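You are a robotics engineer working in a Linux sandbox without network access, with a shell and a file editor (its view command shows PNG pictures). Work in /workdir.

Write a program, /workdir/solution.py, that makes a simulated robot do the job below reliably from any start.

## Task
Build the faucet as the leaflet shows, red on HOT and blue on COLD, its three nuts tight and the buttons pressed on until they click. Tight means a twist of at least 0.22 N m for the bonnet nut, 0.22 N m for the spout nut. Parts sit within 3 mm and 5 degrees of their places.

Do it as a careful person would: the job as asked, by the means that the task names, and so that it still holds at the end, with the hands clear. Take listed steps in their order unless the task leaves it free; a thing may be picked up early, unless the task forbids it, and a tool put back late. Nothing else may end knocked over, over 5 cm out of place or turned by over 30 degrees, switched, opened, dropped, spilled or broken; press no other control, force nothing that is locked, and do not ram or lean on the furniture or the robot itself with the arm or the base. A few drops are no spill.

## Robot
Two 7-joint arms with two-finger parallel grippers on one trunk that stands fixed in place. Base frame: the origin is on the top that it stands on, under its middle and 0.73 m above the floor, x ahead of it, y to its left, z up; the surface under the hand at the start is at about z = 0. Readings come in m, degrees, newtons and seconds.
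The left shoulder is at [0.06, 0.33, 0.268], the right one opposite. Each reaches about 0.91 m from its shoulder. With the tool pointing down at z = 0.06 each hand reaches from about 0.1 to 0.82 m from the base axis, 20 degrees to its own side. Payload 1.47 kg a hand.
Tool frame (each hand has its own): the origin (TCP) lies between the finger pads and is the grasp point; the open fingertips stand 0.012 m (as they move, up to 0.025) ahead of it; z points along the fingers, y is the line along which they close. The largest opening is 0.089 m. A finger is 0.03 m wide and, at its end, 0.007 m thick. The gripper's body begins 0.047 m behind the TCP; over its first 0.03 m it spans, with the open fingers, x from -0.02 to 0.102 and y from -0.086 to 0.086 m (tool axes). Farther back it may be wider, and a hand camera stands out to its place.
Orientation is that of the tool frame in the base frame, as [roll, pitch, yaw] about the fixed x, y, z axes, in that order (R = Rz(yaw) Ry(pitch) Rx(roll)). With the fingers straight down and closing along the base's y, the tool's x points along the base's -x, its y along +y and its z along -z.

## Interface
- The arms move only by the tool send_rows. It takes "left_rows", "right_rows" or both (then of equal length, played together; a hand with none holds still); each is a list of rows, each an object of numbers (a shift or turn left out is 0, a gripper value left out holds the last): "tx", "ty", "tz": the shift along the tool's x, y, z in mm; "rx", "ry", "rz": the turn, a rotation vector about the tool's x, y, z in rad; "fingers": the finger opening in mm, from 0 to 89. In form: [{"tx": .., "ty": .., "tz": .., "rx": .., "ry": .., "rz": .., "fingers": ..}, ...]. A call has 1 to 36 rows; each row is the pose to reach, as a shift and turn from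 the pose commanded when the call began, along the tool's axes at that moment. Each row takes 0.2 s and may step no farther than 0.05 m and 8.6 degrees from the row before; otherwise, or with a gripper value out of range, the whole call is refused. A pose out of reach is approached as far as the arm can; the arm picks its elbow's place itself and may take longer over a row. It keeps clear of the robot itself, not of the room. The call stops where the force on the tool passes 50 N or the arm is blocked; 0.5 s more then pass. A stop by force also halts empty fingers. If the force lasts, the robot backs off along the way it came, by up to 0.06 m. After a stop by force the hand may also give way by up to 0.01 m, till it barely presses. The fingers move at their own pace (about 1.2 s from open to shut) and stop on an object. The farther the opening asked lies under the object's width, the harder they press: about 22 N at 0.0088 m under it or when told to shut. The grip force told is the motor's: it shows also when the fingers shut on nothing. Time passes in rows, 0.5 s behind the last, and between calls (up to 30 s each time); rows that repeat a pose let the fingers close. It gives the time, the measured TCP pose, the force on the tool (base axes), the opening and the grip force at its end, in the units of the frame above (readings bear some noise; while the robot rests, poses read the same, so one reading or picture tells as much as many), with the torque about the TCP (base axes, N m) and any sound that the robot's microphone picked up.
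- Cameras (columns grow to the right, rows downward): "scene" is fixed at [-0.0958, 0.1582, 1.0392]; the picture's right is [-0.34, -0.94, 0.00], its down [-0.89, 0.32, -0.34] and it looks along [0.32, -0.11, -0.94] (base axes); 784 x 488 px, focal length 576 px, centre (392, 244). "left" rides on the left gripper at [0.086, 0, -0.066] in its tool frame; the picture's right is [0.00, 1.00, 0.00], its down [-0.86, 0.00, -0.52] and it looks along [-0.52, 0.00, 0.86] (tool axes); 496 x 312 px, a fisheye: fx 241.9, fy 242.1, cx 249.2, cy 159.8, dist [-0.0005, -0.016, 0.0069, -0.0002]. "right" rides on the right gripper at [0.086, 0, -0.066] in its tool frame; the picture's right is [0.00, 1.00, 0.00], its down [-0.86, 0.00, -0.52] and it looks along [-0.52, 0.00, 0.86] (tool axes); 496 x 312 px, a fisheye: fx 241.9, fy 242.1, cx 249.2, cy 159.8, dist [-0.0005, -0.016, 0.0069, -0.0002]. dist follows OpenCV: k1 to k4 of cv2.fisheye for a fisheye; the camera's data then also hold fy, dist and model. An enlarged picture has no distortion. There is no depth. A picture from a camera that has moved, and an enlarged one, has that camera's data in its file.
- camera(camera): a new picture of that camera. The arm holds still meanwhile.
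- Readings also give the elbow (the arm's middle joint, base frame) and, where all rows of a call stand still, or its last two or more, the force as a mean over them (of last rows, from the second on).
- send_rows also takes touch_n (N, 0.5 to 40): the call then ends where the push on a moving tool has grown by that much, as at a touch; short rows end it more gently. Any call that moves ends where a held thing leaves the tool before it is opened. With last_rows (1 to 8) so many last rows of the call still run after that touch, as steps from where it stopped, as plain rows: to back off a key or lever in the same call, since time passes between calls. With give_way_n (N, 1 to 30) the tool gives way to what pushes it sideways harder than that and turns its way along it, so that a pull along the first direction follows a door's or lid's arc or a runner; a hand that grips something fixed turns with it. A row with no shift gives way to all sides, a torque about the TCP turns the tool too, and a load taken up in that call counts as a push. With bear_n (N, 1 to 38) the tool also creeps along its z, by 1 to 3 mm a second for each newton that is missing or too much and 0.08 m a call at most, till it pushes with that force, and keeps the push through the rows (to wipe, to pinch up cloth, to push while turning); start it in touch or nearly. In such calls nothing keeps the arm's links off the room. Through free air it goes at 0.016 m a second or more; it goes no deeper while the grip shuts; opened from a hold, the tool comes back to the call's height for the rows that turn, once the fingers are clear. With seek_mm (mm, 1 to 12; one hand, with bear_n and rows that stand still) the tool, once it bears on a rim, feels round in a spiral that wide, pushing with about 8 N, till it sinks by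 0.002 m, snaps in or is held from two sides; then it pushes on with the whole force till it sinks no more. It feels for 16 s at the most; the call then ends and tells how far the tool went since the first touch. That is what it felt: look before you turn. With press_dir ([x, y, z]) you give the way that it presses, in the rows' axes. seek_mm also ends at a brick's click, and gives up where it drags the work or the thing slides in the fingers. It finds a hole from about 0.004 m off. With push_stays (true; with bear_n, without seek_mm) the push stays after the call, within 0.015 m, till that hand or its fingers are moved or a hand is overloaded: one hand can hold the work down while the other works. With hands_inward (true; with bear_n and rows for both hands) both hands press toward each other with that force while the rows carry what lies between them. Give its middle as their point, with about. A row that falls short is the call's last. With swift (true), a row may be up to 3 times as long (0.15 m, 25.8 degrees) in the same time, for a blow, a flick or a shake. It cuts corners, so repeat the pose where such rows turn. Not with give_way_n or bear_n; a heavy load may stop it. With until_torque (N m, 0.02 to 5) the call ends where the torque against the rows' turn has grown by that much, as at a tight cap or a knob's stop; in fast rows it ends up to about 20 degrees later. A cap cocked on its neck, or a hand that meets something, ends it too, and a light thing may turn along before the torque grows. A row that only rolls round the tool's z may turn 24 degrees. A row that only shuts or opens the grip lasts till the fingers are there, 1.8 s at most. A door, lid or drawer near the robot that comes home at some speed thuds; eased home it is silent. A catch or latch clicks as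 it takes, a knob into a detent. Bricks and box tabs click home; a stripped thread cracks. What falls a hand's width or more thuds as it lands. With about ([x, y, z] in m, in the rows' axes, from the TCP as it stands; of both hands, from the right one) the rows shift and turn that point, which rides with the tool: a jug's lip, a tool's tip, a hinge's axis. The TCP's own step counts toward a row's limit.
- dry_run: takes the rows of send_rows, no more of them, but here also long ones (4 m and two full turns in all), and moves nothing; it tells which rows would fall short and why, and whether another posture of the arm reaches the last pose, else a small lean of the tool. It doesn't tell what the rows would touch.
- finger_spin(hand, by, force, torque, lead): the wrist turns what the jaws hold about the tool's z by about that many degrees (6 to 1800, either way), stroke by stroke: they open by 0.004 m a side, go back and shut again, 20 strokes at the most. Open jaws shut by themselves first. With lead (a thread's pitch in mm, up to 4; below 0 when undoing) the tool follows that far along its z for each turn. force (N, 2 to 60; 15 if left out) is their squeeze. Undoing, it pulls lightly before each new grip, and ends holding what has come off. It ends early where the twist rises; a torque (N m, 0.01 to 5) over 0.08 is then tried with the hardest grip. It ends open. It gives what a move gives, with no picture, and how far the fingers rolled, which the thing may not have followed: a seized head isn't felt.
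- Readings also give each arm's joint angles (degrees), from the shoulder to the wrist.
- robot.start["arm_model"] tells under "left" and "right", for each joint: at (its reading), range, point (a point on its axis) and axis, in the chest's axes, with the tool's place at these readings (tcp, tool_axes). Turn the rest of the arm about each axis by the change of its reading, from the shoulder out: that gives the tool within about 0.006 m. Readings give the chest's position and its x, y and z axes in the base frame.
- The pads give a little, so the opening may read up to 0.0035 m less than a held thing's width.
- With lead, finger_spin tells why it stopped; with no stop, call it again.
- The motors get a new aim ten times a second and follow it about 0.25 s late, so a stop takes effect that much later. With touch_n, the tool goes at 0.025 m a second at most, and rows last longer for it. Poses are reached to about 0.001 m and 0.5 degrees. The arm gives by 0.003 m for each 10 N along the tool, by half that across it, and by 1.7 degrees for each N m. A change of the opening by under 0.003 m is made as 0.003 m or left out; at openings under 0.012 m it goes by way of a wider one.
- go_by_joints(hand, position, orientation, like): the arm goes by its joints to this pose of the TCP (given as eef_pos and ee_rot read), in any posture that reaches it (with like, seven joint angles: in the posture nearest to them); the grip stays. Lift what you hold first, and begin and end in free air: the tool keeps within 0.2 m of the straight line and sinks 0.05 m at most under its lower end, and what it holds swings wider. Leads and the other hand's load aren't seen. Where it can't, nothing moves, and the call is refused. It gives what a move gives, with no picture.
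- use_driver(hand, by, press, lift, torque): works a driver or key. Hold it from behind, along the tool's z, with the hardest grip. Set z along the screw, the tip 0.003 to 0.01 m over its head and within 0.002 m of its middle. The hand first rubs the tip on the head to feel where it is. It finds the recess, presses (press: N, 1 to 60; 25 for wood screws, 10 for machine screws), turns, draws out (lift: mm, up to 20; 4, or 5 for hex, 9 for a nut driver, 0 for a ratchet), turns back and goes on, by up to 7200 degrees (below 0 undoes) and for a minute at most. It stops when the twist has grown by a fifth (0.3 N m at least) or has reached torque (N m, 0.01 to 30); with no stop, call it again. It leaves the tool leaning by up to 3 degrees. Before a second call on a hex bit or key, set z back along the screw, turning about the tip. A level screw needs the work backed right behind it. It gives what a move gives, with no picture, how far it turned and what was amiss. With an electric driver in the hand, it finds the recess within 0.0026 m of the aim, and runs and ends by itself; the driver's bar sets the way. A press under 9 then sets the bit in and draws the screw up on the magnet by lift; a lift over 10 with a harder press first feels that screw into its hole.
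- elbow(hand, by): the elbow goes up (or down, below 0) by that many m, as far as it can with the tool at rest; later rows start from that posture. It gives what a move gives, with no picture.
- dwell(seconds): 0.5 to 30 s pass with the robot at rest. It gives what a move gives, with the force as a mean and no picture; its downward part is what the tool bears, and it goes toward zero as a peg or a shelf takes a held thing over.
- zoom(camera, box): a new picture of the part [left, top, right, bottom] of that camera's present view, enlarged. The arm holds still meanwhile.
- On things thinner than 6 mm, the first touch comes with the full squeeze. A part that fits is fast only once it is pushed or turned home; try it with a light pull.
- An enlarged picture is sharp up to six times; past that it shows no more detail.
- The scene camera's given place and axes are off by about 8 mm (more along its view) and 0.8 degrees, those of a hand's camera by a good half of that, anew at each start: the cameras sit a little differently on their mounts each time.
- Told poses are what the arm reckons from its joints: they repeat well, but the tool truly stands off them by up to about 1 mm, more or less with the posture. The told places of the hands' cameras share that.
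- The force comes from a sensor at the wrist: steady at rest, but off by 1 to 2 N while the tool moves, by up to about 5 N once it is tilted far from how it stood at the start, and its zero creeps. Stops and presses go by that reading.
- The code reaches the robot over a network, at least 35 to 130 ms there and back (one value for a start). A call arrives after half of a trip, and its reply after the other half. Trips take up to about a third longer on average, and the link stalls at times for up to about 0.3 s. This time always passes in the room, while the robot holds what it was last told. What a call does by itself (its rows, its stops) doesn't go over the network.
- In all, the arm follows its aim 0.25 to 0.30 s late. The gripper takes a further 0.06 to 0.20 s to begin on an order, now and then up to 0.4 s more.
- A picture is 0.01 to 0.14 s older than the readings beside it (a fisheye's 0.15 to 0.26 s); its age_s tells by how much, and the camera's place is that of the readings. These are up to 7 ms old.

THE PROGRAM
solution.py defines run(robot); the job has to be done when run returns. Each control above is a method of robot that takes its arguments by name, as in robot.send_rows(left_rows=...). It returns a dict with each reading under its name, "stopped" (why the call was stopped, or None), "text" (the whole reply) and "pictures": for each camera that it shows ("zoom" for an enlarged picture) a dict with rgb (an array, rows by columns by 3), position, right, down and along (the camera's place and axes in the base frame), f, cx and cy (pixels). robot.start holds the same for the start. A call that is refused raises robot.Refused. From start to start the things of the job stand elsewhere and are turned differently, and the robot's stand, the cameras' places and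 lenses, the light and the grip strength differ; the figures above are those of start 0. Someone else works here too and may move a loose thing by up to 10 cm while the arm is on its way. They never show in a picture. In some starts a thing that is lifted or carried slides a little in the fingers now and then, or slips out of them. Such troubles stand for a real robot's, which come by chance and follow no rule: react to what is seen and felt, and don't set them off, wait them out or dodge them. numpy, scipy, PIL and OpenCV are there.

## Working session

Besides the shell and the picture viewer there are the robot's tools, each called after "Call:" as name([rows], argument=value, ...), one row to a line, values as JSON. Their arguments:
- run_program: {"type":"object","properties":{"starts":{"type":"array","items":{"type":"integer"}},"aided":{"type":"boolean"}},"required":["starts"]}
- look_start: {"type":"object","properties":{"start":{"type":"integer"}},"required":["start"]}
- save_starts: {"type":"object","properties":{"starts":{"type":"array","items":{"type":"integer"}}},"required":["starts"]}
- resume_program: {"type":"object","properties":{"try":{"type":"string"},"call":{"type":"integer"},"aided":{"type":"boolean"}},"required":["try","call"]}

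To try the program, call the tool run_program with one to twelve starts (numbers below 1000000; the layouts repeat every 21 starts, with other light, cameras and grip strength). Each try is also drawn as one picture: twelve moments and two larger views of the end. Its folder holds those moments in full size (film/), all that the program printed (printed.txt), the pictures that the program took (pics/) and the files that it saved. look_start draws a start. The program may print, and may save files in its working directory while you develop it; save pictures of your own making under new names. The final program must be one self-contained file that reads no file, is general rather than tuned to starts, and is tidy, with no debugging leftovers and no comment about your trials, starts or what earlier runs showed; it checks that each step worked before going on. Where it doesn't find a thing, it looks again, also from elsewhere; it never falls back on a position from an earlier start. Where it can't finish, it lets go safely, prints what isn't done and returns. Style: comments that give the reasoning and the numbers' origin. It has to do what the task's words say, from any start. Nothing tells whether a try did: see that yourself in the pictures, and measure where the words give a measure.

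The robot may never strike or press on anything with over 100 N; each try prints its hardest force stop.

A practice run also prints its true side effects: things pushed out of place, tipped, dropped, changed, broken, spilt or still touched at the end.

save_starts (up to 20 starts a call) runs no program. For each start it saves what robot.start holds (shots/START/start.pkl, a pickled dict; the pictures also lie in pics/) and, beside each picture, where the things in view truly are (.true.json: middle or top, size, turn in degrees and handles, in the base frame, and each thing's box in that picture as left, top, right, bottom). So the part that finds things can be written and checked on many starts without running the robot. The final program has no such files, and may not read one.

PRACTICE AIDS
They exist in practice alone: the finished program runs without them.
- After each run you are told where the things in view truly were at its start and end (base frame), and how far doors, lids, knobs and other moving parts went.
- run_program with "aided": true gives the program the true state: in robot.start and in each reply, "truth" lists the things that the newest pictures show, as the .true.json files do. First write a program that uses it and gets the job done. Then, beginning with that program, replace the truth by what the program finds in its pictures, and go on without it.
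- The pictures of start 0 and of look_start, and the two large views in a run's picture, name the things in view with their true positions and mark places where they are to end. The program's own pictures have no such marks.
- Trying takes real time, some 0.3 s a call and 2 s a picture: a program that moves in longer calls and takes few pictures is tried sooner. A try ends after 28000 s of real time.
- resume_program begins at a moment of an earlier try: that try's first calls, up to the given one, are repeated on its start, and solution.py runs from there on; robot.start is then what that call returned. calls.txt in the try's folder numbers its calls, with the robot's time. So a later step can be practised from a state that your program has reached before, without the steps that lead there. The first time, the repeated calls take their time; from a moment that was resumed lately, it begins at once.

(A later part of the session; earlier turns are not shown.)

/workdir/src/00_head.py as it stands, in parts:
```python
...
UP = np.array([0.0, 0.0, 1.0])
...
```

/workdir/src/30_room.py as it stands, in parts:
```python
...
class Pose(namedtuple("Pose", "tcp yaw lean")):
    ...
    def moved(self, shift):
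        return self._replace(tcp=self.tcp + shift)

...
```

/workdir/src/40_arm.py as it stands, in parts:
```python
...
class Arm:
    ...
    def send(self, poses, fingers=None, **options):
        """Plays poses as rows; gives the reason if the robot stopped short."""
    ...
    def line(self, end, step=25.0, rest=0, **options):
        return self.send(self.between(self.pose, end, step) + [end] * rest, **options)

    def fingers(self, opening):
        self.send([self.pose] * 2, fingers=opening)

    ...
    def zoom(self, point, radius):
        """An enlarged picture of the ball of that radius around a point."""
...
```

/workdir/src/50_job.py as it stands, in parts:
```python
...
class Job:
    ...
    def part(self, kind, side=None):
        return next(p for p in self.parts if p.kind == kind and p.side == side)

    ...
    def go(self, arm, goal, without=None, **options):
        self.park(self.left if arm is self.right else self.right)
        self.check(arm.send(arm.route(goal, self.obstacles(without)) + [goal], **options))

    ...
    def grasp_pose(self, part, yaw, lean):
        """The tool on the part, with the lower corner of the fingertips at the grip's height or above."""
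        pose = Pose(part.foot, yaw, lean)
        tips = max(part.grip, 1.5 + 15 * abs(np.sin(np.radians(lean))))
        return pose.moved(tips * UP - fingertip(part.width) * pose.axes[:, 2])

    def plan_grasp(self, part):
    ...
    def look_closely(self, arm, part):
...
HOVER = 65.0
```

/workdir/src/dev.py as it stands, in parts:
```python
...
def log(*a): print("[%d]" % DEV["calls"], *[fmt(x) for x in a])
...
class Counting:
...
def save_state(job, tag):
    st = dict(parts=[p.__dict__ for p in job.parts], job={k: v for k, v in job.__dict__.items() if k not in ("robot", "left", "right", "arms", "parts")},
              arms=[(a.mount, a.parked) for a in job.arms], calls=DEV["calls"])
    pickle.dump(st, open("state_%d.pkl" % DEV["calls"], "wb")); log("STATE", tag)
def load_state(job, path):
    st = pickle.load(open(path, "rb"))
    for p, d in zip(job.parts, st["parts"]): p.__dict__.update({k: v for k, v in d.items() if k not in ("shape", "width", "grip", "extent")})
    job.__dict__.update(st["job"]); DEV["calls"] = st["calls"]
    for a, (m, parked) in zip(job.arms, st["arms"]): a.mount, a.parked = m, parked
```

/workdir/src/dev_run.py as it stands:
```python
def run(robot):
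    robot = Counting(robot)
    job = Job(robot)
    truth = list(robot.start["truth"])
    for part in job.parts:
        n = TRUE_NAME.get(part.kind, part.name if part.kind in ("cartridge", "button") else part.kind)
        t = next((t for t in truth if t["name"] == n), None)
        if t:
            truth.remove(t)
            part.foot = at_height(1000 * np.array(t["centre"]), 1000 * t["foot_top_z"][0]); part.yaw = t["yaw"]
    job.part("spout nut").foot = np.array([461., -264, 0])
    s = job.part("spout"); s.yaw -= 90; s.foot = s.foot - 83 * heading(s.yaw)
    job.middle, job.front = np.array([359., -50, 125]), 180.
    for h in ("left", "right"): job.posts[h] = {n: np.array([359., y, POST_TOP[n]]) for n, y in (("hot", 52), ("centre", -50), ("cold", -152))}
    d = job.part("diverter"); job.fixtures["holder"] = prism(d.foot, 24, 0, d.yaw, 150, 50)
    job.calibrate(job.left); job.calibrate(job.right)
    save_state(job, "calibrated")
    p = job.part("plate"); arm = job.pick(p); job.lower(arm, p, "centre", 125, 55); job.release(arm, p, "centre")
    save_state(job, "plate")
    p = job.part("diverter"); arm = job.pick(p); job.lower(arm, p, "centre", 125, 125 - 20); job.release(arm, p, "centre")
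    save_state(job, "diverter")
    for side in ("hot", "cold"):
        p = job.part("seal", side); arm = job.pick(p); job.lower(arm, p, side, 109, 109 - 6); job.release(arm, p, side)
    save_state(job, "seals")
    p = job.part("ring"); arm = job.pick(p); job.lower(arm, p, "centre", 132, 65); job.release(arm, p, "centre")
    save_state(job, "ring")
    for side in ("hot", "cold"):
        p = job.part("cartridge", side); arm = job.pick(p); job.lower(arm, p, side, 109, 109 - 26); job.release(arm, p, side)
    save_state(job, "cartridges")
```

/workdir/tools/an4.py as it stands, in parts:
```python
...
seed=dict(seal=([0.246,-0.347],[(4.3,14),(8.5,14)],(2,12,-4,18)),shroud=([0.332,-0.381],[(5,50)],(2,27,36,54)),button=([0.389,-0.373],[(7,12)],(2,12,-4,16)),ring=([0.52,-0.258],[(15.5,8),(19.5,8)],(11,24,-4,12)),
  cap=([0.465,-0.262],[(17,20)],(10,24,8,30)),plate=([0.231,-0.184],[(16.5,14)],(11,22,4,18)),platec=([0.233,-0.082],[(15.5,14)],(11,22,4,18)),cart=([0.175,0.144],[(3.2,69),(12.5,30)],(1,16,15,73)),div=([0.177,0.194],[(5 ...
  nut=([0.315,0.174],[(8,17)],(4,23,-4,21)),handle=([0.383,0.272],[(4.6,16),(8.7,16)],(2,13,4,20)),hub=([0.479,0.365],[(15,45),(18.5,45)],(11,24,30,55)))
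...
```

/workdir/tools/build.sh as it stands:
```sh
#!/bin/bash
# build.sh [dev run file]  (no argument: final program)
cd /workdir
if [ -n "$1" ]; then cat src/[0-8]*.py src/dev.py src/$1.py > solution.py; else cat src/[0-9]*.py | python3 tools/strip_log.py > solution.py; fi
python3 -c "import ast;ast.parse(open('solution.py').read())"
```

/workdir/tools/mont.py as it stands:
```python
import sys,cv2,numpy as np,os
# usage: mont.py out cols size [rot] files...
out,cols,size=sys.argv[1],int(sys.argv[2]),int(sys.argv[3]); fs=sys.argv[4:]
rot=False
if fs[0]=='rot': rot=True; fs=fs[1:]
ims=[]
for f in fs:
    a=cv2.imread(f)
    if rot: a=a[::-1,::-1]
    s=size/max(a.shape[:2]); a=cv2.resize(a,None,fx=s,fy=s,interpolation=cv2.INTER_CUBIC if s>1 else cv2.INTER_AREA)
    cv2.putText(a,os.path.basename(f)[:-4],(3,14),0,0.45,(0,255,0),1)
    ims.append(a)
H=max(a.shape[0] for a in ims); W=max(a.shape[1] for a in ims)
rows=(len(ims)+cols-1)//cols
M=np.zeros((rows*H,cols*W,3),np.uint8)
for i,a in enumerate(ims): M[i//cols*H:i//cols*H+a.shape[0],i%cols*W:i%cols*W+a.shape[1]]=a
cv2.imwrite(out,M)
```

Call:
run_program(starts=[0], aided=true)

```text
start 0: the program crashed; ended at 54 s after 28 calls; force stops 0; side effects: none; picture: runs/008_start0/film.png
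truly, at the start (base frame, m): cover plate middle [0.233, -0.082, 0.007], turned -91.0 degrees; valve seal middle [0.166, -0.141, 0.007], turned -103.0 degrees; hot cartridge middle [0.175, 0.144, 0.037], turned -93.0 degrees; valve shroud middle [0.323, -0.246, 0.025], turned -92.0 degrees; cross handle middle [0.406, 0.142, 0.008], turned -70.0 degrees; valve seal middle [0.246, -0.347, 0.007], turned -120.0 degrees; cold cartridge middle [0.18, 0.244, 0.037], turned -93.0 degrees; valve shroud middle [0.332, -0.381, 0.025], turned -93.0 degrees; cross handle middle [0.383, 0.272, 0.008], turned -47.0 degrees; spray diverter middle [0.177, 0.194, 0.022], turned -93.0 degrees; bearing ring middle [0.52, -0.258, 0.004], turned -72.0 degrees; swivel spout middle [0.395, 0.381, 0.056], turned -101.0 degrees; bonnet nut middle [0.251, 0.164, 0.009], turned -97.0 degrees; hot button middle [0.389, -0.373, 0.006], turned -124.0 degrees; bonnet nut middle [0.315, 0.174, 0.009], turned -68.0 degrees; cold button middle [0.398, -0.217, 0.006], turned -121.0 degrees
truly, at the end (base frame, m): cover plate middle [0.233, -0.082, 0.007], turned -91.0 degrees; valve seal middle [0.166, -0.141, 0.007], turned -103.0 degrees; hot cartridge middle [0.175, 0.144, 0.037], turned -93.0 degrees; valve shroud middle [0.323, -0.246, 0.025], turned -92.0 degrees; cross handle middle [0.406, 0.142, 0.008], turned -70.0 degrees; valve seal middle [0.246, -0.347, 0.007], turned -120.0 degrees; cold cartridge middle [0.18, 0.244, 0.037], turned -93.0 degrees; valve shroud middle [0.332, -0.381, 0.025], turned -93.0 degrees; cross handle middle [0.383, 0.272, 0.008], turned -47.0 degrees; spray diverter middle [0.177, 0.194, 0.022], turned -93.0 degrees; bearing ring middle [0.52, -0.258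, 0.004], turned -72.0 degrees; swivel spout middle [0.395, 0.381, 0.056], turned -101.0 degrees; bonnet nut middle [0.251, 0.164, 0.009], turned -97.0 degrees; hot button middle [0.389, -0.373, 0.006], turned -124.0 degrees; bonnet nut middle [0.315, 0.174, 0.009], turned -68.0 degrees; spout nut middle [0.45, -0.261, 0.011], turned -105.0 degrees
[3] cal centre ([361.   -50.73 125.99] [0. 0. 1.] 0.90)
[5] cal hot ([360.16  51.65 109.09] [0. 0. 1.] 0.95)
[6] cal cold ([ 360.77 -153.01  109.2 ] [0. 0. 1.] 0.91)
[8] cal centre ([357.25 -50.42 125.44] [0. 0. 1.] 0.89)
[10] cal centre ([358.4  -52.1  125.99] [0. 0. 1.] 0.86)
[12] cal hot ([358.62  49.93 109.1 ] [0. 0. 1.] 0.94)
[14] cal cold ([ 358.71 -153.63  109.33] [0. 0. 1.] 0.86)
[14] mount left [-0.27  1.34  1.28  0.41 -0.18  2.18] hot=[358.92  51.67 109.2 ] centre=[358.9  -50.06 125.  ] cold=[ 359.02 -152.24  109.2 ] rms 0.16
[17] cal centre ([358.26 -51.09 122.68] [0. 0. 1.] 0.90)
[19] cal hot ([358.02  50.97 106.13] [0. 0. 1.] 0.94)
[20] cal cold ([ 356.95 -153.4   105.82] [0. 0. 1.] 0.92)
[22] cal centre ([362.12 -51.71 122.57] [0. 0. 1.] 0.89)
[24] cal centre ([360.08 -52.94 122.47] [0. 0. 1.] 0.87)
[26] cal hot ([360.    48.39 106.32] [0. 0. 1.] 0.92)
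[28] cal cold ([ 359.78 -155.23  105.93] [0. 0. 1.] 0.94)
[28] mount right [-0.33 -0.26 -3.54  1.48  2.91 -2.58] hot=[360.17  50.87 109.2 ] centre=[360.24 -50.87 125.  ] cold=[ 359.93 -152.88  109.2 ] rms 0.12
Traceback (most recent call last):
  File "solution.py", line 842, in run
    save_state(job, "calibrated")
    ~~~~~~~~~~^^^^^^^^^^^^^^^^^^^
  File "solution.py", line 818, in save_state
    pickle.dump(st, open("state_%d.pkl" % DEV["calls"], "wb")); log("STATE", tag)
    ~~~~~~~~~~~^^^^^^^^^^^^^^^^^^^^^^^^^^^^^^^^^^^^^^^^^^^^^^^
_pickle.PicklingError: Can't pickle <class '<run_path>.Shape'>: import of module '<run_path>' failed
```

```bash
cd /workdir; sed -i 's/parts=\[p.__dict__ for p in job.parts\]/parts=[{k: v for k, v in p.__dict__.items() if k != "shape"} for p in job.parts]/' src/dev.py; sed -i 's/np.array(\[461., -264, 0\])/np.array([450., -261, 0])/' src/dev_run.py; sed -i 's/cap=(\[0.465,-0.262\]/cap=([0.450,-0.262]/' tools/an4.py; python3 tools/an4.py | grep cap; tools/build.sh dev_run
```

```text
cap 4 [ 450.4 -262.6] cap (16.9,18.9:47) (18.1,17.0:37) (18.2,15.7:36) (19.3,13.5:22) (17.3,12.0:22) (20.0,8.1:22) (19.8,12.5:22) (19.9,11.5:21) (16.1,13.4:21)
```

Call:
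run_program(starts=[0], aided=true)

```text
start 0: the program crashed; ended at 121 s after 65 calls; force stops 0; side effects: none; picture: runs/009_start0/film.png
truly, at the start (base frame, m): cover plate middle [0.233, -0.082, 0.007], turned -91.0 degrees; valve seal middle [0.166, -0.141, 0.007], turned -103.0 degrees; hot cartridge middle [0.175, 0.144, 0.037], turned -93.0 degrees; valve shroud middle [0.323, -0.246, 0.025], turned -92.0 degrees; cross handle middle [0.406, 0.142, 0.008], turned -70.0 degrees; valve seal middle [0.246, -0.347, 0.007], turned -120.0 degrees; cold cartridge middle [0.18, 0.244, 0.037], turned -93.0 degrees; valve shroud middle [0.332, -0.381, 0.025], turned -93.0 degrees; cross handle middle [0.383, 0.272, 0.008], turned -47.0 degrees; spray diverter middle [0.177, 0.194, 0.022], turned -93.0 degrees; bearing ring middle [0.52, -0.258, 0.004], turned -72.0 degrees; swivel spout middle [0.395, 0.381, 0.056], turned -101.0 degrees; bonnet nut middle [0.251, 0.164, 0.009], turned -97.0 degrees; hot button middle [0.389, -0.373, 0.006], turned -124.0 degrees; bonnet nut middle [0.315, 0.174, 0.009], turned -68.0 degrees; cold button middle [0.398, -0.217, 0.006], turned -121.0 degrees
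truly, at the end (base frame, m): cover plate middle [0.36, -0.05, 0.07], turned -90.0 degrees; valve seal middle [0.166, -0.141, 0.007], turned -93.0 degrees; hot cartridge middle [0.175, 0.144, 0.037], turned -92.0 degrees; valve shroud middle [0.323, -0.246, 0.025], turned -92.0 degrees; cross handle middle [0.406, 0.142, 0.008], turned -70.0 degrees; valve seal middle [0.246, -0.347, 0.007], turned -120.0 degrees; cold cartridge middle [0.18, 0.244, 0.037], turned -92.0 degrees; valve shroud middle [0.332, -0.381, 0.025], turned -93.0 degrees; cross handle middle [0.383, 0.272, 0.008], turned -47.0 degrees; spray diverter middle [0.36, -0.05, 0.116], turned -80.0 degrees; bearing ring middle [0.52, -0.258, 0.004], turned -72.0 degrees; swivel spout middle [0.395, 0.381, 0.056], turned -101.0 degrees; bonnet nut middle [0.251, 0.164, 0.009], turned -97.0 degrees; hot button middle [0.389, -0.373, 0.006], turned -124.0 degrees; bonnet nut middle [0.315, 0.174, 0.009], turned -68.0 degrees; cold button middle [0.398, -0.217, 0.006], turned -121.0 degrees
 as was asked; the commanded pose now lies on the row's line, as far along as the tool got ["stopped in row 12 (right hand): the force on the tool changed by as much as was asked; the commanded pose now lies on the row's line, as far along as the tool got"]
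[41] released 61.50 []
[43] after plate 0.43 [ 1.12  0.08 63.36]
[43]    TRUE cover plate [0.36, -0.05, 0.07] [0.063, 0.077] yaw -90.00 tilt 0
[43] STATE plate
[44] plan diverter right ([177.   194.    51.93] 75.00 0) cost 37.50 room 3.10 True
[46] look diverter ([177.61 193.18   5.46] [0. 0. 1.] 0.77) off [ 0.61 -0.82  0.46]
[48] at grasp [ 0.19 -0.38 -1.2 ] [-0.1  0.   0.2]
[49] gripped diverter 12.40 17.20 [0.  0.  0.2] [ 0.29 -0.28 -1.1 ]
[50] lifted 12.40 [ 0.   0.  -0.3]
[52] in hand diverter score 0.55 shift [-0.25 -0.51 -7.9 ] tilt 0.05 ([ 0.1  -0.51 37.94] [-0. -0. -1.])
[54] lowered diverter foot [ -0.26   0.1  112.16] force [0.2 0.1 0.4] stop stopped in row 15 (right hand): the force on the tool changed by as much as was asked; the commanded pose now lies on the row's line, as far along as the tool got ["stopped in row 15 (right hand): the force on the tool changed by as much as was asked; the commanded pose now lies on the row's line, as far along as the tool got"]
[55] released 20.40 []
[57] after diverter 0.67 [  0.66   0.34 100.18]
[57]    TRUE spray diverter [0.36, -0.05, 0.116] [0.099, 0.133] yaw -80.00 tilt 0
[57] STATE diverter
[59] plan hot seal left ([ 166. -141.   32.] 285.00 0) cost 13.73 room 76.00 True
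[61] look hot seal ([ 165.43 -141.52    0.08] [0. 0. 1.] 0.87) off [-0.57 -0.52  0.08]
[63] at grasp [ 0.07  0.32 -0.78] [-0.1  0.4  0.3]
[64] gripped hot seal 17.70 13.70 [-0.2  0.2  0.2] [-0.03  0.22 -0.88]
Traceback (most recent call last):
  File "solution.py", line 848, in run
    p = job.part("seal", side); arm = job.pick(p); job.lower(arm, p, side, 109, 109 - 6); job.release(arm, p, side)
                                      ~~~~~~~~^^^
  File "solution.py", line 716, in pick
    self.check(arm.line(pose.moved(30 * UP), 5))
    ~~~~~~~~~~^^^^^^^^^^^^^^^^^^^^^^^^^^^^^^^^^^
  File "solution.py", line 617, in check
    raise Trouble(stopped)
<run_path>.Trouble: stopped in row 6 (left hand): the held thing left the tool; the commanded pose is now the measured one
```

```bash
cd /workdir; sed -n 17,24p runs/009_start0/printed.txt | cut -c1-200; L=($(ls runs/009_start0/pics/*zoom.png)); python3 tools/mont.py v/a.png 4 380 ${L[@]:14:8}; sed -n 29,66p runs/009_start0/calls.txt | tr '\n' ';'
```

```text
[28] STATE calibrated
[29] plan plate right ([233.   -82.    24.44] 89.00 0) cost 26.57 room 5.50 True
[31] look plate ([233.06 -82.27  -0.28] [0. 0. 1.] 0.71) off [ 0.06 -0.27 -0.28]
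[33] at grasp [ 0.44  0.67 -0.05] [ 0.1 -0.1  0. ]
[34] gripped plate 54.10 19.00 [-0.3  0.1 -0.1] [ 0.24  0.47 -0.25]
[35] lifted 54.10 [-0.1 -0.2 -2.1]
[37] in hand plate score 0.80 shift [ 0.19 -0.22 -0.26] tilt 0.32 ([-0.24 -0.22 23.92] [ 0. -0. -1.])
[40] lowered plate foot [-0.1   0.09 63.48] force [-0.2 -0.3 -1.5] stop stopped in row 12 (right hand): the force on the tool changed by as much as was asked; the commanded pose now lies on the row's 
29 54.1 s dry_run;30 56.4 s send_rows;31 56.5 s zoom;32 57.6 s send_rows;33 59.3 s send_rows;34 60.3 s send_rows;35 62.1 s send_rows;36 64.7 s send_rows;37 64.8 s zoom;38 66.3 s send_rows;39 74.1 s send_rows;40 77.1 s send_rows;41 78.3 s send_rows;42 80.0 s send_rows;43 80.0 s zoom;44 80.7 s dry_run;45 83.9 s send_rows;46 84.0 s zoom;47 85.1 s send_rows;48 86.8 s send_rows;49 87.8 s send_rows;50 89.6 s send_rows;51 93.3 s send_rows;52 93.4 s zoom;53 95.3 s send_rows;54 98.8 s send_rows;55 100.4 s send_rows;56 101.4 s send_rows;57 101.5 s zoom;58 107.7 s send_rows;59 108.1 s dry_run;60 115.0 s send_rows;61 115.1 s zoom;62 116.2 s send_rows;63 117.6 s send_rows;64 119.6 s send_rows;65 121.4 s send_rows;
```

View /workdir/v/a.png

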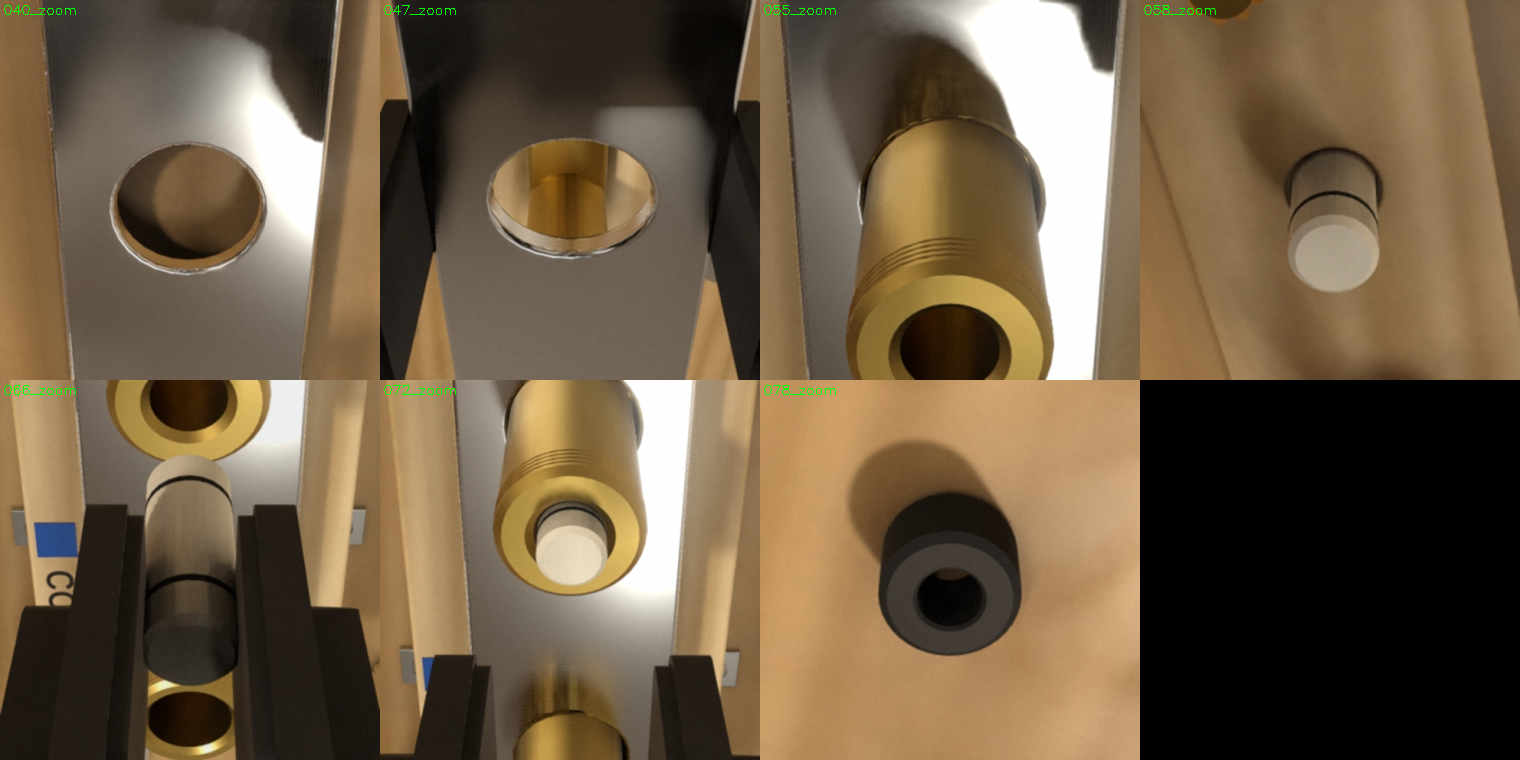

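```bash
cd /workdir; cat > src/dev_x.py <<'EOF'


def run(robot):
    robot = Counting(robot)
    job = Job(robot)
    load_state(job, "/workdir/runs/009_start0/state_57.pkl")
    p = job.part("seal", "hot"); arm = job.left
    for grip, ask, rest in ((7, 10, 0), (7, 0, 3), (4, 10, 3)):
        p.grip = grip
        if grip == 7 and ask == 10: arm, pose = job.plan_grasp(p)
        job.go(arm, pose.moved(HOVER * UP), fingers=33)
        job.look_closely(arm, p)
        pose = job.grasp_pose(p, pose.yaw, pose.lean)
        arm.line(pose.moved(15 * UP)); arm.line(pose, 4, touch_n=8)
        arm.fingers(ask); log(arm.gap, arm.reply["left_finger_force"], arm.tcp - pose.tcp)
        if rest: arm.send([arm.pose] * rest); log(arm.gap, arm.reply["left_finger_force"])
        arm.zoom(p.foot + 7 * UP, 20)
        for z in (4, 15, 30, 60):
            log(z, arm.line(pose.moved(z * UP), 5), arm.gap, arm.reply["left_finger_force"])
            if z in (4, 30): arm.zoom(p.foot + (7 + z) * UP, 20)
        arm.line(pose.moved(1 * UP), 5); arm.fingers(33)
EOF
tools/build.sh dev_x
```

```text
(no output)
```

Call:
resume_program(try="009_start0", call=57, aided=true)

```text
start 0: the program crashed; ended at 102 s after 0 calls; force stops 0; side effects: none; picture: runs/010_start0/film.png
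truly, at the start (base frame, m): cover plate middle [0.233, -0.082, 0.007], turned -91.0 degrees; valve seal middle [0.166, -0.141, 0.007], turned -103.0 degrees; hot cartridge middle [0.175, 0.144, 0.037], turned -93.0 degrees; valve shroud middle [0.323, -0.246, 0.025], turned -92.0 degrees; cross handle middle [0.406, 0.142, 0.008], turned -70.0 degrees; valve seal middle [0.246, -0.347, 0.007], turned -120.0 degrees; cold cartridge middle [0.18, 0.244, 0.037], turned -93.0 degrees; valve shroud middle [0.332, -0.381, 0.025], turned -93.0 degrees; cross handle middle [0.383, 0.272, 0.008], turned -47.0 degrees; spray diverter middle [0.177, 0.194, 0.022], turned -93.0 degrees; bearing ring middle [0.52, -0.258, 0.004], turned -72.0 degrees; swivel spout middle [0.395, 0.381, 0.056], turned -101.0 degrees; bonnet nut middle [0.251, 0.164, 0.009], turned -97.0 degrees; hot button middle [0.389, -0.373, 0.006], turned -124.0 degrees; bonnet nut middle [0.315, 0.174, 0.009], turned -68.0 degrees; cold button middle [0.398, -0.217, 0.006], turned -121.0 degrees
truly, at the end (base frame, m): cover plate middle [0.36, -0.05, 0.07], turned -90.0 degrees; valve seal middle [0.166, -0.141, 0.007], turned -103.0 degrees; hot cartridge middle [0.175, 0.144, 0.037], turned -92.0 degrees; valve shroud middle [0.323, -0.246, 0.025], turned -92.0 degrees; cross handle middle [0.406, 0.142, 0.008], turned -70.0 degrees; valve seal middle [0.246, -0.347, 0.007], turned -120.0 degrees; cold cartridge middle [0.18, 0.244, 0.037], turned -92.0 degrees; valve shroud middle [0.332, -0.381, 0.025], turned -93.0 degrees; cross handle middle [0.383, 0.272, 0.008], turned -47.0 degrees; spray diverter middle [0.36, -0.05, 0.116], turned -80.0 degrees; bearing ring middle [0.52, -0.258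, 0.004], turned -72.0 degrees; swivel spout middle [0.395, 0.381, 0.056], turned -101.0 degrees; bonnet nut middle [0.251, 0.164, 0.009], turned -97.0 degrees; hot button middle [0.389, -0.373, 0.006], turned -124.0 degrees; bonnet nut middle [0.315, 0.174, 0.009], turned -68.0 degrees; cold button middle [0.398, -0.217, 0.006], turned -121.0 degrees
Traceback (most recent call last):
  File "solution.py", line 828, in run
    job = Job(robot)
  File "solution.py", line 571, in __init__
    self.left, self.right = self.arms = Arm(robot, "left"), Arm(robot, "right")
                                        ~~~^^^^^^^^^^^^^^^
  File "solution.py", line 401, in __init__
    lens = robot.start["pictures"][name]
           ~~~~~~~~~~~~~~~~~~~~~~~^^^^^^
KeyError: 'left'
```

```bash
cd /workdir; ls; wc -l src/*.py; cat tools/build.sh; ls runs
```

```text
pics
runs
shots
solution.py
src
start0
tools
v
   57 src/00_head.py
  200 src/10_vision.py
   53 src/20_kit.py
   73 src/30_room.py
  180 src/40_arm.py
  224 src/50_job.py
   36 src/dev.py
   31 src/dev_run.py
   21 src/dev_x.py
  875 total
#!/bin/bash
# build.sh [dev run file]  (no argument: final program)
cd /workdir
if [ -n "$1" ]; then cat src/[0-8]*.py src/dev.py src/$1.py > solution.py; else cat src/[0-9]*.py | python3 tools/strip_log.py > solution.py; fi
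python3 -c "import ast;ast.parse(open('solution.py').read())"
002_start1
003_start0
004_start0
005_start0
006_start0
007_start13
008_start0
009_start0
010_start0
```

```bash
cd /workdir; cat src/00_head.py src/10_vision.py src/20_kit.py
```

```text
"""Builds the two-handle faucet in the order of its leaflet.

Lengths are in mm and angles in degrees, unless a name or comment says otherwise.
"""
from collections import namedtuple

import cv2
import numpy as np
from scipy import ndimage
from scipy.optimize import least_squares
from scipy.spatial.transform import Rotation

UP = np.array([0.0, 0.0, 1.0])


class Trouble(Exception):
    """A step did not work out; the text says what was seen or felt."""


def unit(v):
    return v / np.linalg.norm(v, axis=-1, keepdims=True)


def wrap(angle, period=360.0):
    return (angle + period / 2) % period - period / 2


def heading(angle):
    a = np.radians(angle)
    return np.stack([np.cos(a), np.sin(a), 0 * a], -1)


def bearing(v):
    return np.degrees(np.arctan2(v[..., 1], v[..., 0]))


def flat(v):
    """Horizontal length of a vector."""
    return np.hypot(v[..., 0], v[..., 1])


def at_height(point, z):
    return np.array([point[0], point[1], z], float)


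def turn(rotvec):
    return Rotation.from_rotvec(rotvec).as_matrix()


def angle_between(a, b):
    return np.degrees(np.arccos(np.clip(a @ b, -1, 1)))


def frame_around(axis):
    """Columns: two directions across the axis, then the axis."""
    first = unit(np.cross([0.0, 1.0, 0.0] if abs(axis[1]) < 0.9 else [1.0, 0.0, 0.0], axis))
    return np.column_stack([first, np.cross(axis, first), axis])


# ---------------------------------------------------------------- pictures and outline fits

class View:
    """An enlarged (distortion-free) picture, with its camera corrected by the mount's error."""

    def __init__(self, picture, mount):
        u, _, vt = np.linalg.svd([picture["right"], picture["down"], picture["along"]])
        self.told = u @ vt, 1000 * np.array(picture["position"])
        self.rgb = picture["rgb"]
        self.f = picture["f"]
        self.centre = np.array([picture["cx"], picture["cy"]]) - 0.5  # as an array index
        self.remount(mount)

    def remount(self, mount):
        self.axes, self.eye = mounted(self.told, mount)

    def project(self, points):
        q = (points - self.eye) @ self.axes.T
        return q[..., :2] / np.maximum(q[..., 2:], 1.0) * self.f + self.centre

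    def ray(self, pixel):
        return unit(np.append((pixel - self.centre) / self.f, 1.0) @ self.axes)

    def on_plane(self, pixel, z):
        ray = self.ray(np.asarray(pixel))
        return self.eye + ray * (z - self.eye[2]) / ray[2]

    def px_per_mm(self, point):
        return self.f / ((point - self.eye) @ self.axes[2])

    def inside(self, pixels, border=2):
        size = np.array(self.rgb.shape[1::-1])
        return np.all((pixels >= border) & (pixels < size - 1 - border), axis=-1)

    def trace(self, points, tangents):
        """Pixels of outline points, and the outline's normal at each."""
        pixels = self.project(points)
        along = unit(self.project(points + 0.1 * tangents) - pixels + 1e-12)
        return pixels, np.stack([along[..., 1], -along[..., 0]], -1)

    def colours(self, points):
        return sample(self.rgb, self.project(points)).astype(float)


def mounted(told, mount):
    """Camera axes and place; mount is a shift and a rotation vector in the camera's axes."""
    axes, eye = told
    return turn(mount[3:]).T @ axes, eye + mount[:3] @ axes


def sample(image, pixels):
    grid = np.float32(pixels).reshape(-1, pixels.shape[-2] if pixels.ndim > 1 else 1, 2)
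    values = cv2.remap(image, grid, None, cv2.INTER_LINEAR, borderMode=cv2.BORDER_REPLICATE)
    return values.reshape(pixels.shape[:-1] + image.shape[2:])


def gradients(rgb, blur):
    """Gradients of log colour, so that an edge counts alike in shade and in glare."""
    image = cv2.GaussianBlur(np.log(np.float32(rgb) + 20), (0, 0), blur)
    return cv2.Sobel(image, -1, 1, 0) / 8, cv2.Sobel(image, -1, 0, 1) / 8


def edge_field(gx, gy, floor):
    """Cosine and sine of twice the edge direction, fading out below the floor's contrast.

    Summed along an outline this gives near 1 for true edges and near 0 for clutter, whichever
    side is brighter. That matters for chrome, whose look changes with every viewpoint."""
    xx, yy, xy = (gx * gx).sum(-1), (gy * gy).sum(-1), (gx * gy).sum(-1)
    return np.stack([xx - yy, 2 * xy], -1) / (xx + yy + floor ** 2)[..., None]


def doubled(normals):
    x, y = normals[..., 0], normals[..., 1]
    return np.stack([x * x - y * y, 2 * x * y], -1)


class Shape:
    """A turned part: its half section as (radius, height over the foot), and the corners of
    that section that show as sharp rims."""

    GRID = 10  # cells per mm of the section's raster

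    def __init__(self, section, rims):
        self.section = np.array(section, float)
        self.rims = self.section[list(rims)]
        self.radius, self.height = self.section.max(0)
        self.bottom = self.section[:, 1].min()
        cells = np.int32((self.section - [0, self.bottom]) * self.GRID)
        self.solid = np.zeros(cells.max(0)[::-1] + 1, np.uint8)
        cv2.fillPoly(self.solid, [cells], 1)
        # The section runs over the top outward, so a falling upright stretch is an outer wall.
        self.walls = [(a[0], b[1], a[1]) for a, b in zip(self.section, self.section[1:])
                      if a[0] == b[0] and a[1] - b[1] > 4]

    def outline(self, foot, axis, eye):
        """Points and tangents of the rims and wall silhouettes that show from the eye."""
        frame = frame_around(axis)
        eye = (eye - foot) @ frame
        points, tangents = [], []
        for radius, z in self.rims:
            angles = np.linspace(0, 360, int(np.clip(5 * radius, 32, 80)), endpoint=False)
            points.append(radius * heading(angles) + z * UP)
            tangents.append(heading(angles + 90))
        for radius, low, high in self.walls:
            if flat(eye) > 2 * radius:
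                heights = np.linspace(low + 1, high - 1, int(min(high - low, 20)))[:, None]
                for side in (-1, 1):
                    angle = bearing(eye) + side * np.degrees(np.arccos(radius / flat(eye)))
                    points.append((radius + 0.01) * heading(angle) + heights * UP)
                    tangents.append(0 * heights + UP)
        points, tangents = np.vstack(points), np.vstack(tangents)
        steps = np.r_[np.arange(0.5, 4, 0.3), np.arange(4, 70, 1.0)]
        sight = points[:, None] + steps[:, None] * unit(eye - points)[:, None]
        cells = [(sight[..., 2] - self.bottom) * self.GRID, flat(sight) * self.GRID + 1.5]
        seen = ~ndimage.map_coordinates(self.solid, cells, order=0).any(1)
        return foot + points[seen] @ frame.T, tangents[seen] @ frame.T


Fit = namedtuple("Fit", "foot axis score")


def best_shift(view, points, tangents, reach):
    """The shift in pixels, up to reach mm, that lays an outline best on the picture's edges."""
    scale = min(1.0, 2.5 / view.px_per_mm(points.mean(0)))  # 0.4 mm cells forgive perspective
    small = cv2.resize(view.rgb, None, fx=scale, fy=scale, interpolation=cv2.INTER_AREA)
    field = edge_field(*gradients(small, 0.8), 0.03)
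    pixels, normals = view.trace(points, tangents)
    cells = np.round((pixels + 0.5) * scale - 0.5).astype(int)
    span = int(reach * view.px_per_mm(points.mean(0)) * scale) + 1
    field = np.pad(field, ((2 * span, 2 * span), (2 * span, 2 * span), (0, 0)))
    total = np.zeros((2 * span + 1, 2 * span + 1), np.float32)
    for (x, y), wanted in zip(cells + span, np.float32(doubled(normals))):
        patch = field[max(y, 0):y + 2 * span + 1, max(x, 0):x + 2 * span + 1]
        if patch.shape[:2] == total.shape:
            total += patch @ wanted
    row, column = np.unravel_index(total.argmax(), total.shape)
    return (np.array([column, row]) - span) / scale, total.max() / len(points)


def nearest_edges(gx, gy, pixels, normals, window):
    """Offsets along the normals to the strongest nearby edges, and whether there are any."""
    offsets = np.arange(-window, window + 0.1, 0.5)
    line = pixels[:, None] + offsets[:, None] * normals[:, None]
    nx, ny = normals[:, None, :1], normals[:, None, 1:]
    strength = np.linalg.norm(sample(gx, line) * nx + sample(gy, line) * ny, axis=-1)
    peak = np.zeros(strength.shape, bool)
    peak[:, 1:-1] = (strength[:, 1:-1] > strength[:, :-2]) & (strength[:, 1:-1] >= strength[:, 2:])
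    merit = peak * np.minimum(strength, 0.05) * np.exp(-(offsets / window) ** 2)
    best = np.clip(merit.argmax(1), 1, len(offsets) - 2)
    before, top, after = (strength[np.arange(len(best)), best + k] for k in (-1, 0, 1))
    vertex = 0.25 * (before - after) / np.minimum(before - 2 * top + after, -1e-9)
    return offsets[best] + np.clip(vertex, -0.25, 0.25), merit.max(1) > 0.008


def fit_outline(view, shape, foot, axis=UP, reach=8.0, sigma=(20, 20, 0.3), tilts=(), hidden=None):
    """Fits a shape to a picture, starting within reach of the given foot.

    sigma is how far the foot may be off in x, y and z; tilts are the directions about which the
    part may be tipped; hidden tells which points something else covers."""
    def visible(foot, axis):
        points, tangents = shape.outline(foot, axis, view.eye)
        keep = ~hidden(points) if hidden else np.ones(len(points), bool)
        return points[keep], tangents[keep]

    expected, sigma = np.array(foot, float), np.array(sigma, float)
    foot = expected
    for span in (reach, min(reach, 2.0)):
        points, tangents = visible(foot, axis)
        middle = points.mean(0)
        ray = view.ray(view.project(middle) + best_shift(view, points, tangents, span)[0])
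        # Of all places along that ray, take the one that the sigmas favour.
        weighted = ray / sigma ** 2
        foot = foot + view.eye + ray * ((middle - view.eye) @ weighted) / (ray @ weighted) - middle
    gx, gy = gradients(view.rgb, 1.1)
    scale = view.px_per_mm(foot)
    for window in (0.7, 0.55, 0.4, 0.3, 0.25):
        points, tangents = visible(foot, axis)
        pixels, normals = view.trace(points, tangents)
        window = max(2.0, round(window * scale))
        offsets, found = nearest_edges(gx, gy, pixels, normals, window)
        found &= view.inside(pixels)
        middle = points.mean(0)
        motions = list(np.eye(3)) + [np.cross(t, points - middle) / 57.3 for t in tilts]
        jacobian = np.column_stack([((view.project(points + 0.1 * m) - pixels) * normals).sum(1) * 10
                                    for m in motions])
        # Edge errors hang together along a rim, so each point counts as good to only 1.5 px.
        prior = np.r_[1.5 / sigma, [1.5 / 20] * len(tilts)]
        pull = np.r_[expected - foot, np.zeros(len(tilts))]
        step = np.zeros(len(prior))
        for _ in range(4):
            weight = found / (1 + ((offsets - jacobian @ step) / (0.35 * window)) ** 2)
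            step = np.linalg.solve(jacobian.T * weight @ jacobian + np.diag(prior ** 2),
                                   jacobian.T @ (weight * offsets) + prior ** 2 * pull)
        tip = turn(np.radians(step[3:] @ np.reshape(tilts, (-1, 3))))
        foot, axis = middle + tip @ (foot - middle) + step[:3], tip @ axis
    pixels, normals = view.trace(*visible(foot, axis))
    agreement = (sample(edge_field(gx, gy, 0.015), pixels) * doubled(normals)).sum(1)
    return Fit(foot, axis, float(np.mean(agreement * view.inside(pixels))))


# ---------------------------------------------------------------- the kit

# All sections were measured by fitting circles to enlarged pictures from several sides. The posts'
# heights count from their tops.
SIDE_POST = Shape([(10.25, -20), (10.25, -1.45), (11.55, 0), (13.75, 0), (15, -1.4), (15, -20)],
                  (1, 2, 3, 4))
CENTRE_POST = Shape([(6.72, -20), (6.72, -1.65), (8.2, 0), (12.5, 0), (14.05, -1.8), (14.05, -20)],
                    (1, 2, 3, 4))
POST_SPACING = 102.0
POST_TOP = {"hot": 109.2, "centre": 125.0, "cold": 109.2}

PLATE_HOLE = Shape([(14.6, 10), (14.6, 13.2), (15.4, 14), (26, 14), (26, 10)], (1, 2))
PLATE_END_HOLE = Shape([(15.5, 10), (15.5, 13.2), (16.3, 14), (26, 14), (26, 10)], (1, 2))
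DIVERTER = Shape([(0, 34), (5.2, 34), (6.2, 32.9), (6.2, 0), (0, 0)], (1, 2))
SEAL = Shape([(4.4, 0), (4.4, 13.4), (4.8, 14), (8.7, 14), (9.5, 12.8), (9.5, 0)], (2, 3, 4, 5))
RING = Shape([(14.35, 0), (14.35, 7.2), (15.1, 8), (19.3, 8), (20, 7.2), (20, 0)], range(6))
CARTRIDGE = Shape([(0, 64), (3.3, 64), (4, 62.5), (4, 31), (6.6, 31), (7.5, 30), (7.5, 25.5),
                   (12.3, 25.5), (13, 24.7), (13, 20), (9.7, 20), (9.7, 0), (0, 0)], (1, 4, 5, 7, 8, 9))
BONNET_NUT = Shape([(15, 0), (15, 13), (8.1, 13), (8.1, 17), (18.4, 17), (19, 16), (19, 0)], (2, 3, 5, 6))
SHROUD = Shape([(5.2, 48), (5.2, 50), (14, 48.6), (22.3, 45.8), (24, 43), (24, 0), (22, 0)], (1, 3, 5))
SPOUT_HUB = Shape([(14.5, 0), (14.5, 30.2), (15.2, 31), (18.6, 31), (19.4, 29.8), (19.4, 0)], (1, 2, 3, 4, 5))
SPOUT_NUT = Shape([(0, 22), (10, 21.3), (17.2, 19.7), (18.4, 18), (18.4, 0), (0, 0)], (2, 3, 4))
HANDLE_HUB = Shape([(4.6, 0), (4.6, 15.4), (4.9, 16), (9.3, 16), (10.5, 14.4), (10.5, 0)], (2, 3, 4))
BUTTON = Shape([(0, 12), (7, 12), (8.5, 9.8), (8.5, 0), (0, 0)], (1, 2, 3))

# shape; width between the jaws; height of the fingertips over the foot; radius it takes up
Kind = namedtuple("Kind", "shape width grip extent")
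KINDS = {
    "plate": Kind(PLATE_HOLE, 54, 2.5, 27),
    "diverter": Kind(DIVERTER, 12.4, 22, 6.5),
    "seal": Kind(SEAL, 19, 7, 9.5),
    "ring": Kind(RING, 40, 2, 20),
    "cartridge": Kind(CARTRIDGE, 8, 38, 13),
    "bonnet nut": Kind(BONNET_NUT, 38.5, 3, 19.5),
    "shroud": Kind(SHROUD, 48, 20, 24),
    "spout": Kind(SPOUT_HUB, 39, 4, 19.5),
    "spout nut": Kind(SPOUT_NUT, 37.5, 3, 19),
    "handle": Kind(HANDLE_HUB, 42, 2.5, 28),
    "button": Kind(BUTTON, 17, 3, 8.5),
}


class Part:
    def __init__(self, kind, side=None):
        self.kind, self.side = kind, side
        self.name = kind if side is None else side + " " + kind
        self.shape, self.width, self.grip, self.extent = KINDS[kind]
        self.foot = None  # middle of its underside, or None while its place is unknown
        self.axis = UP
        self.yaw = 0.0
        self.fitted = False
```

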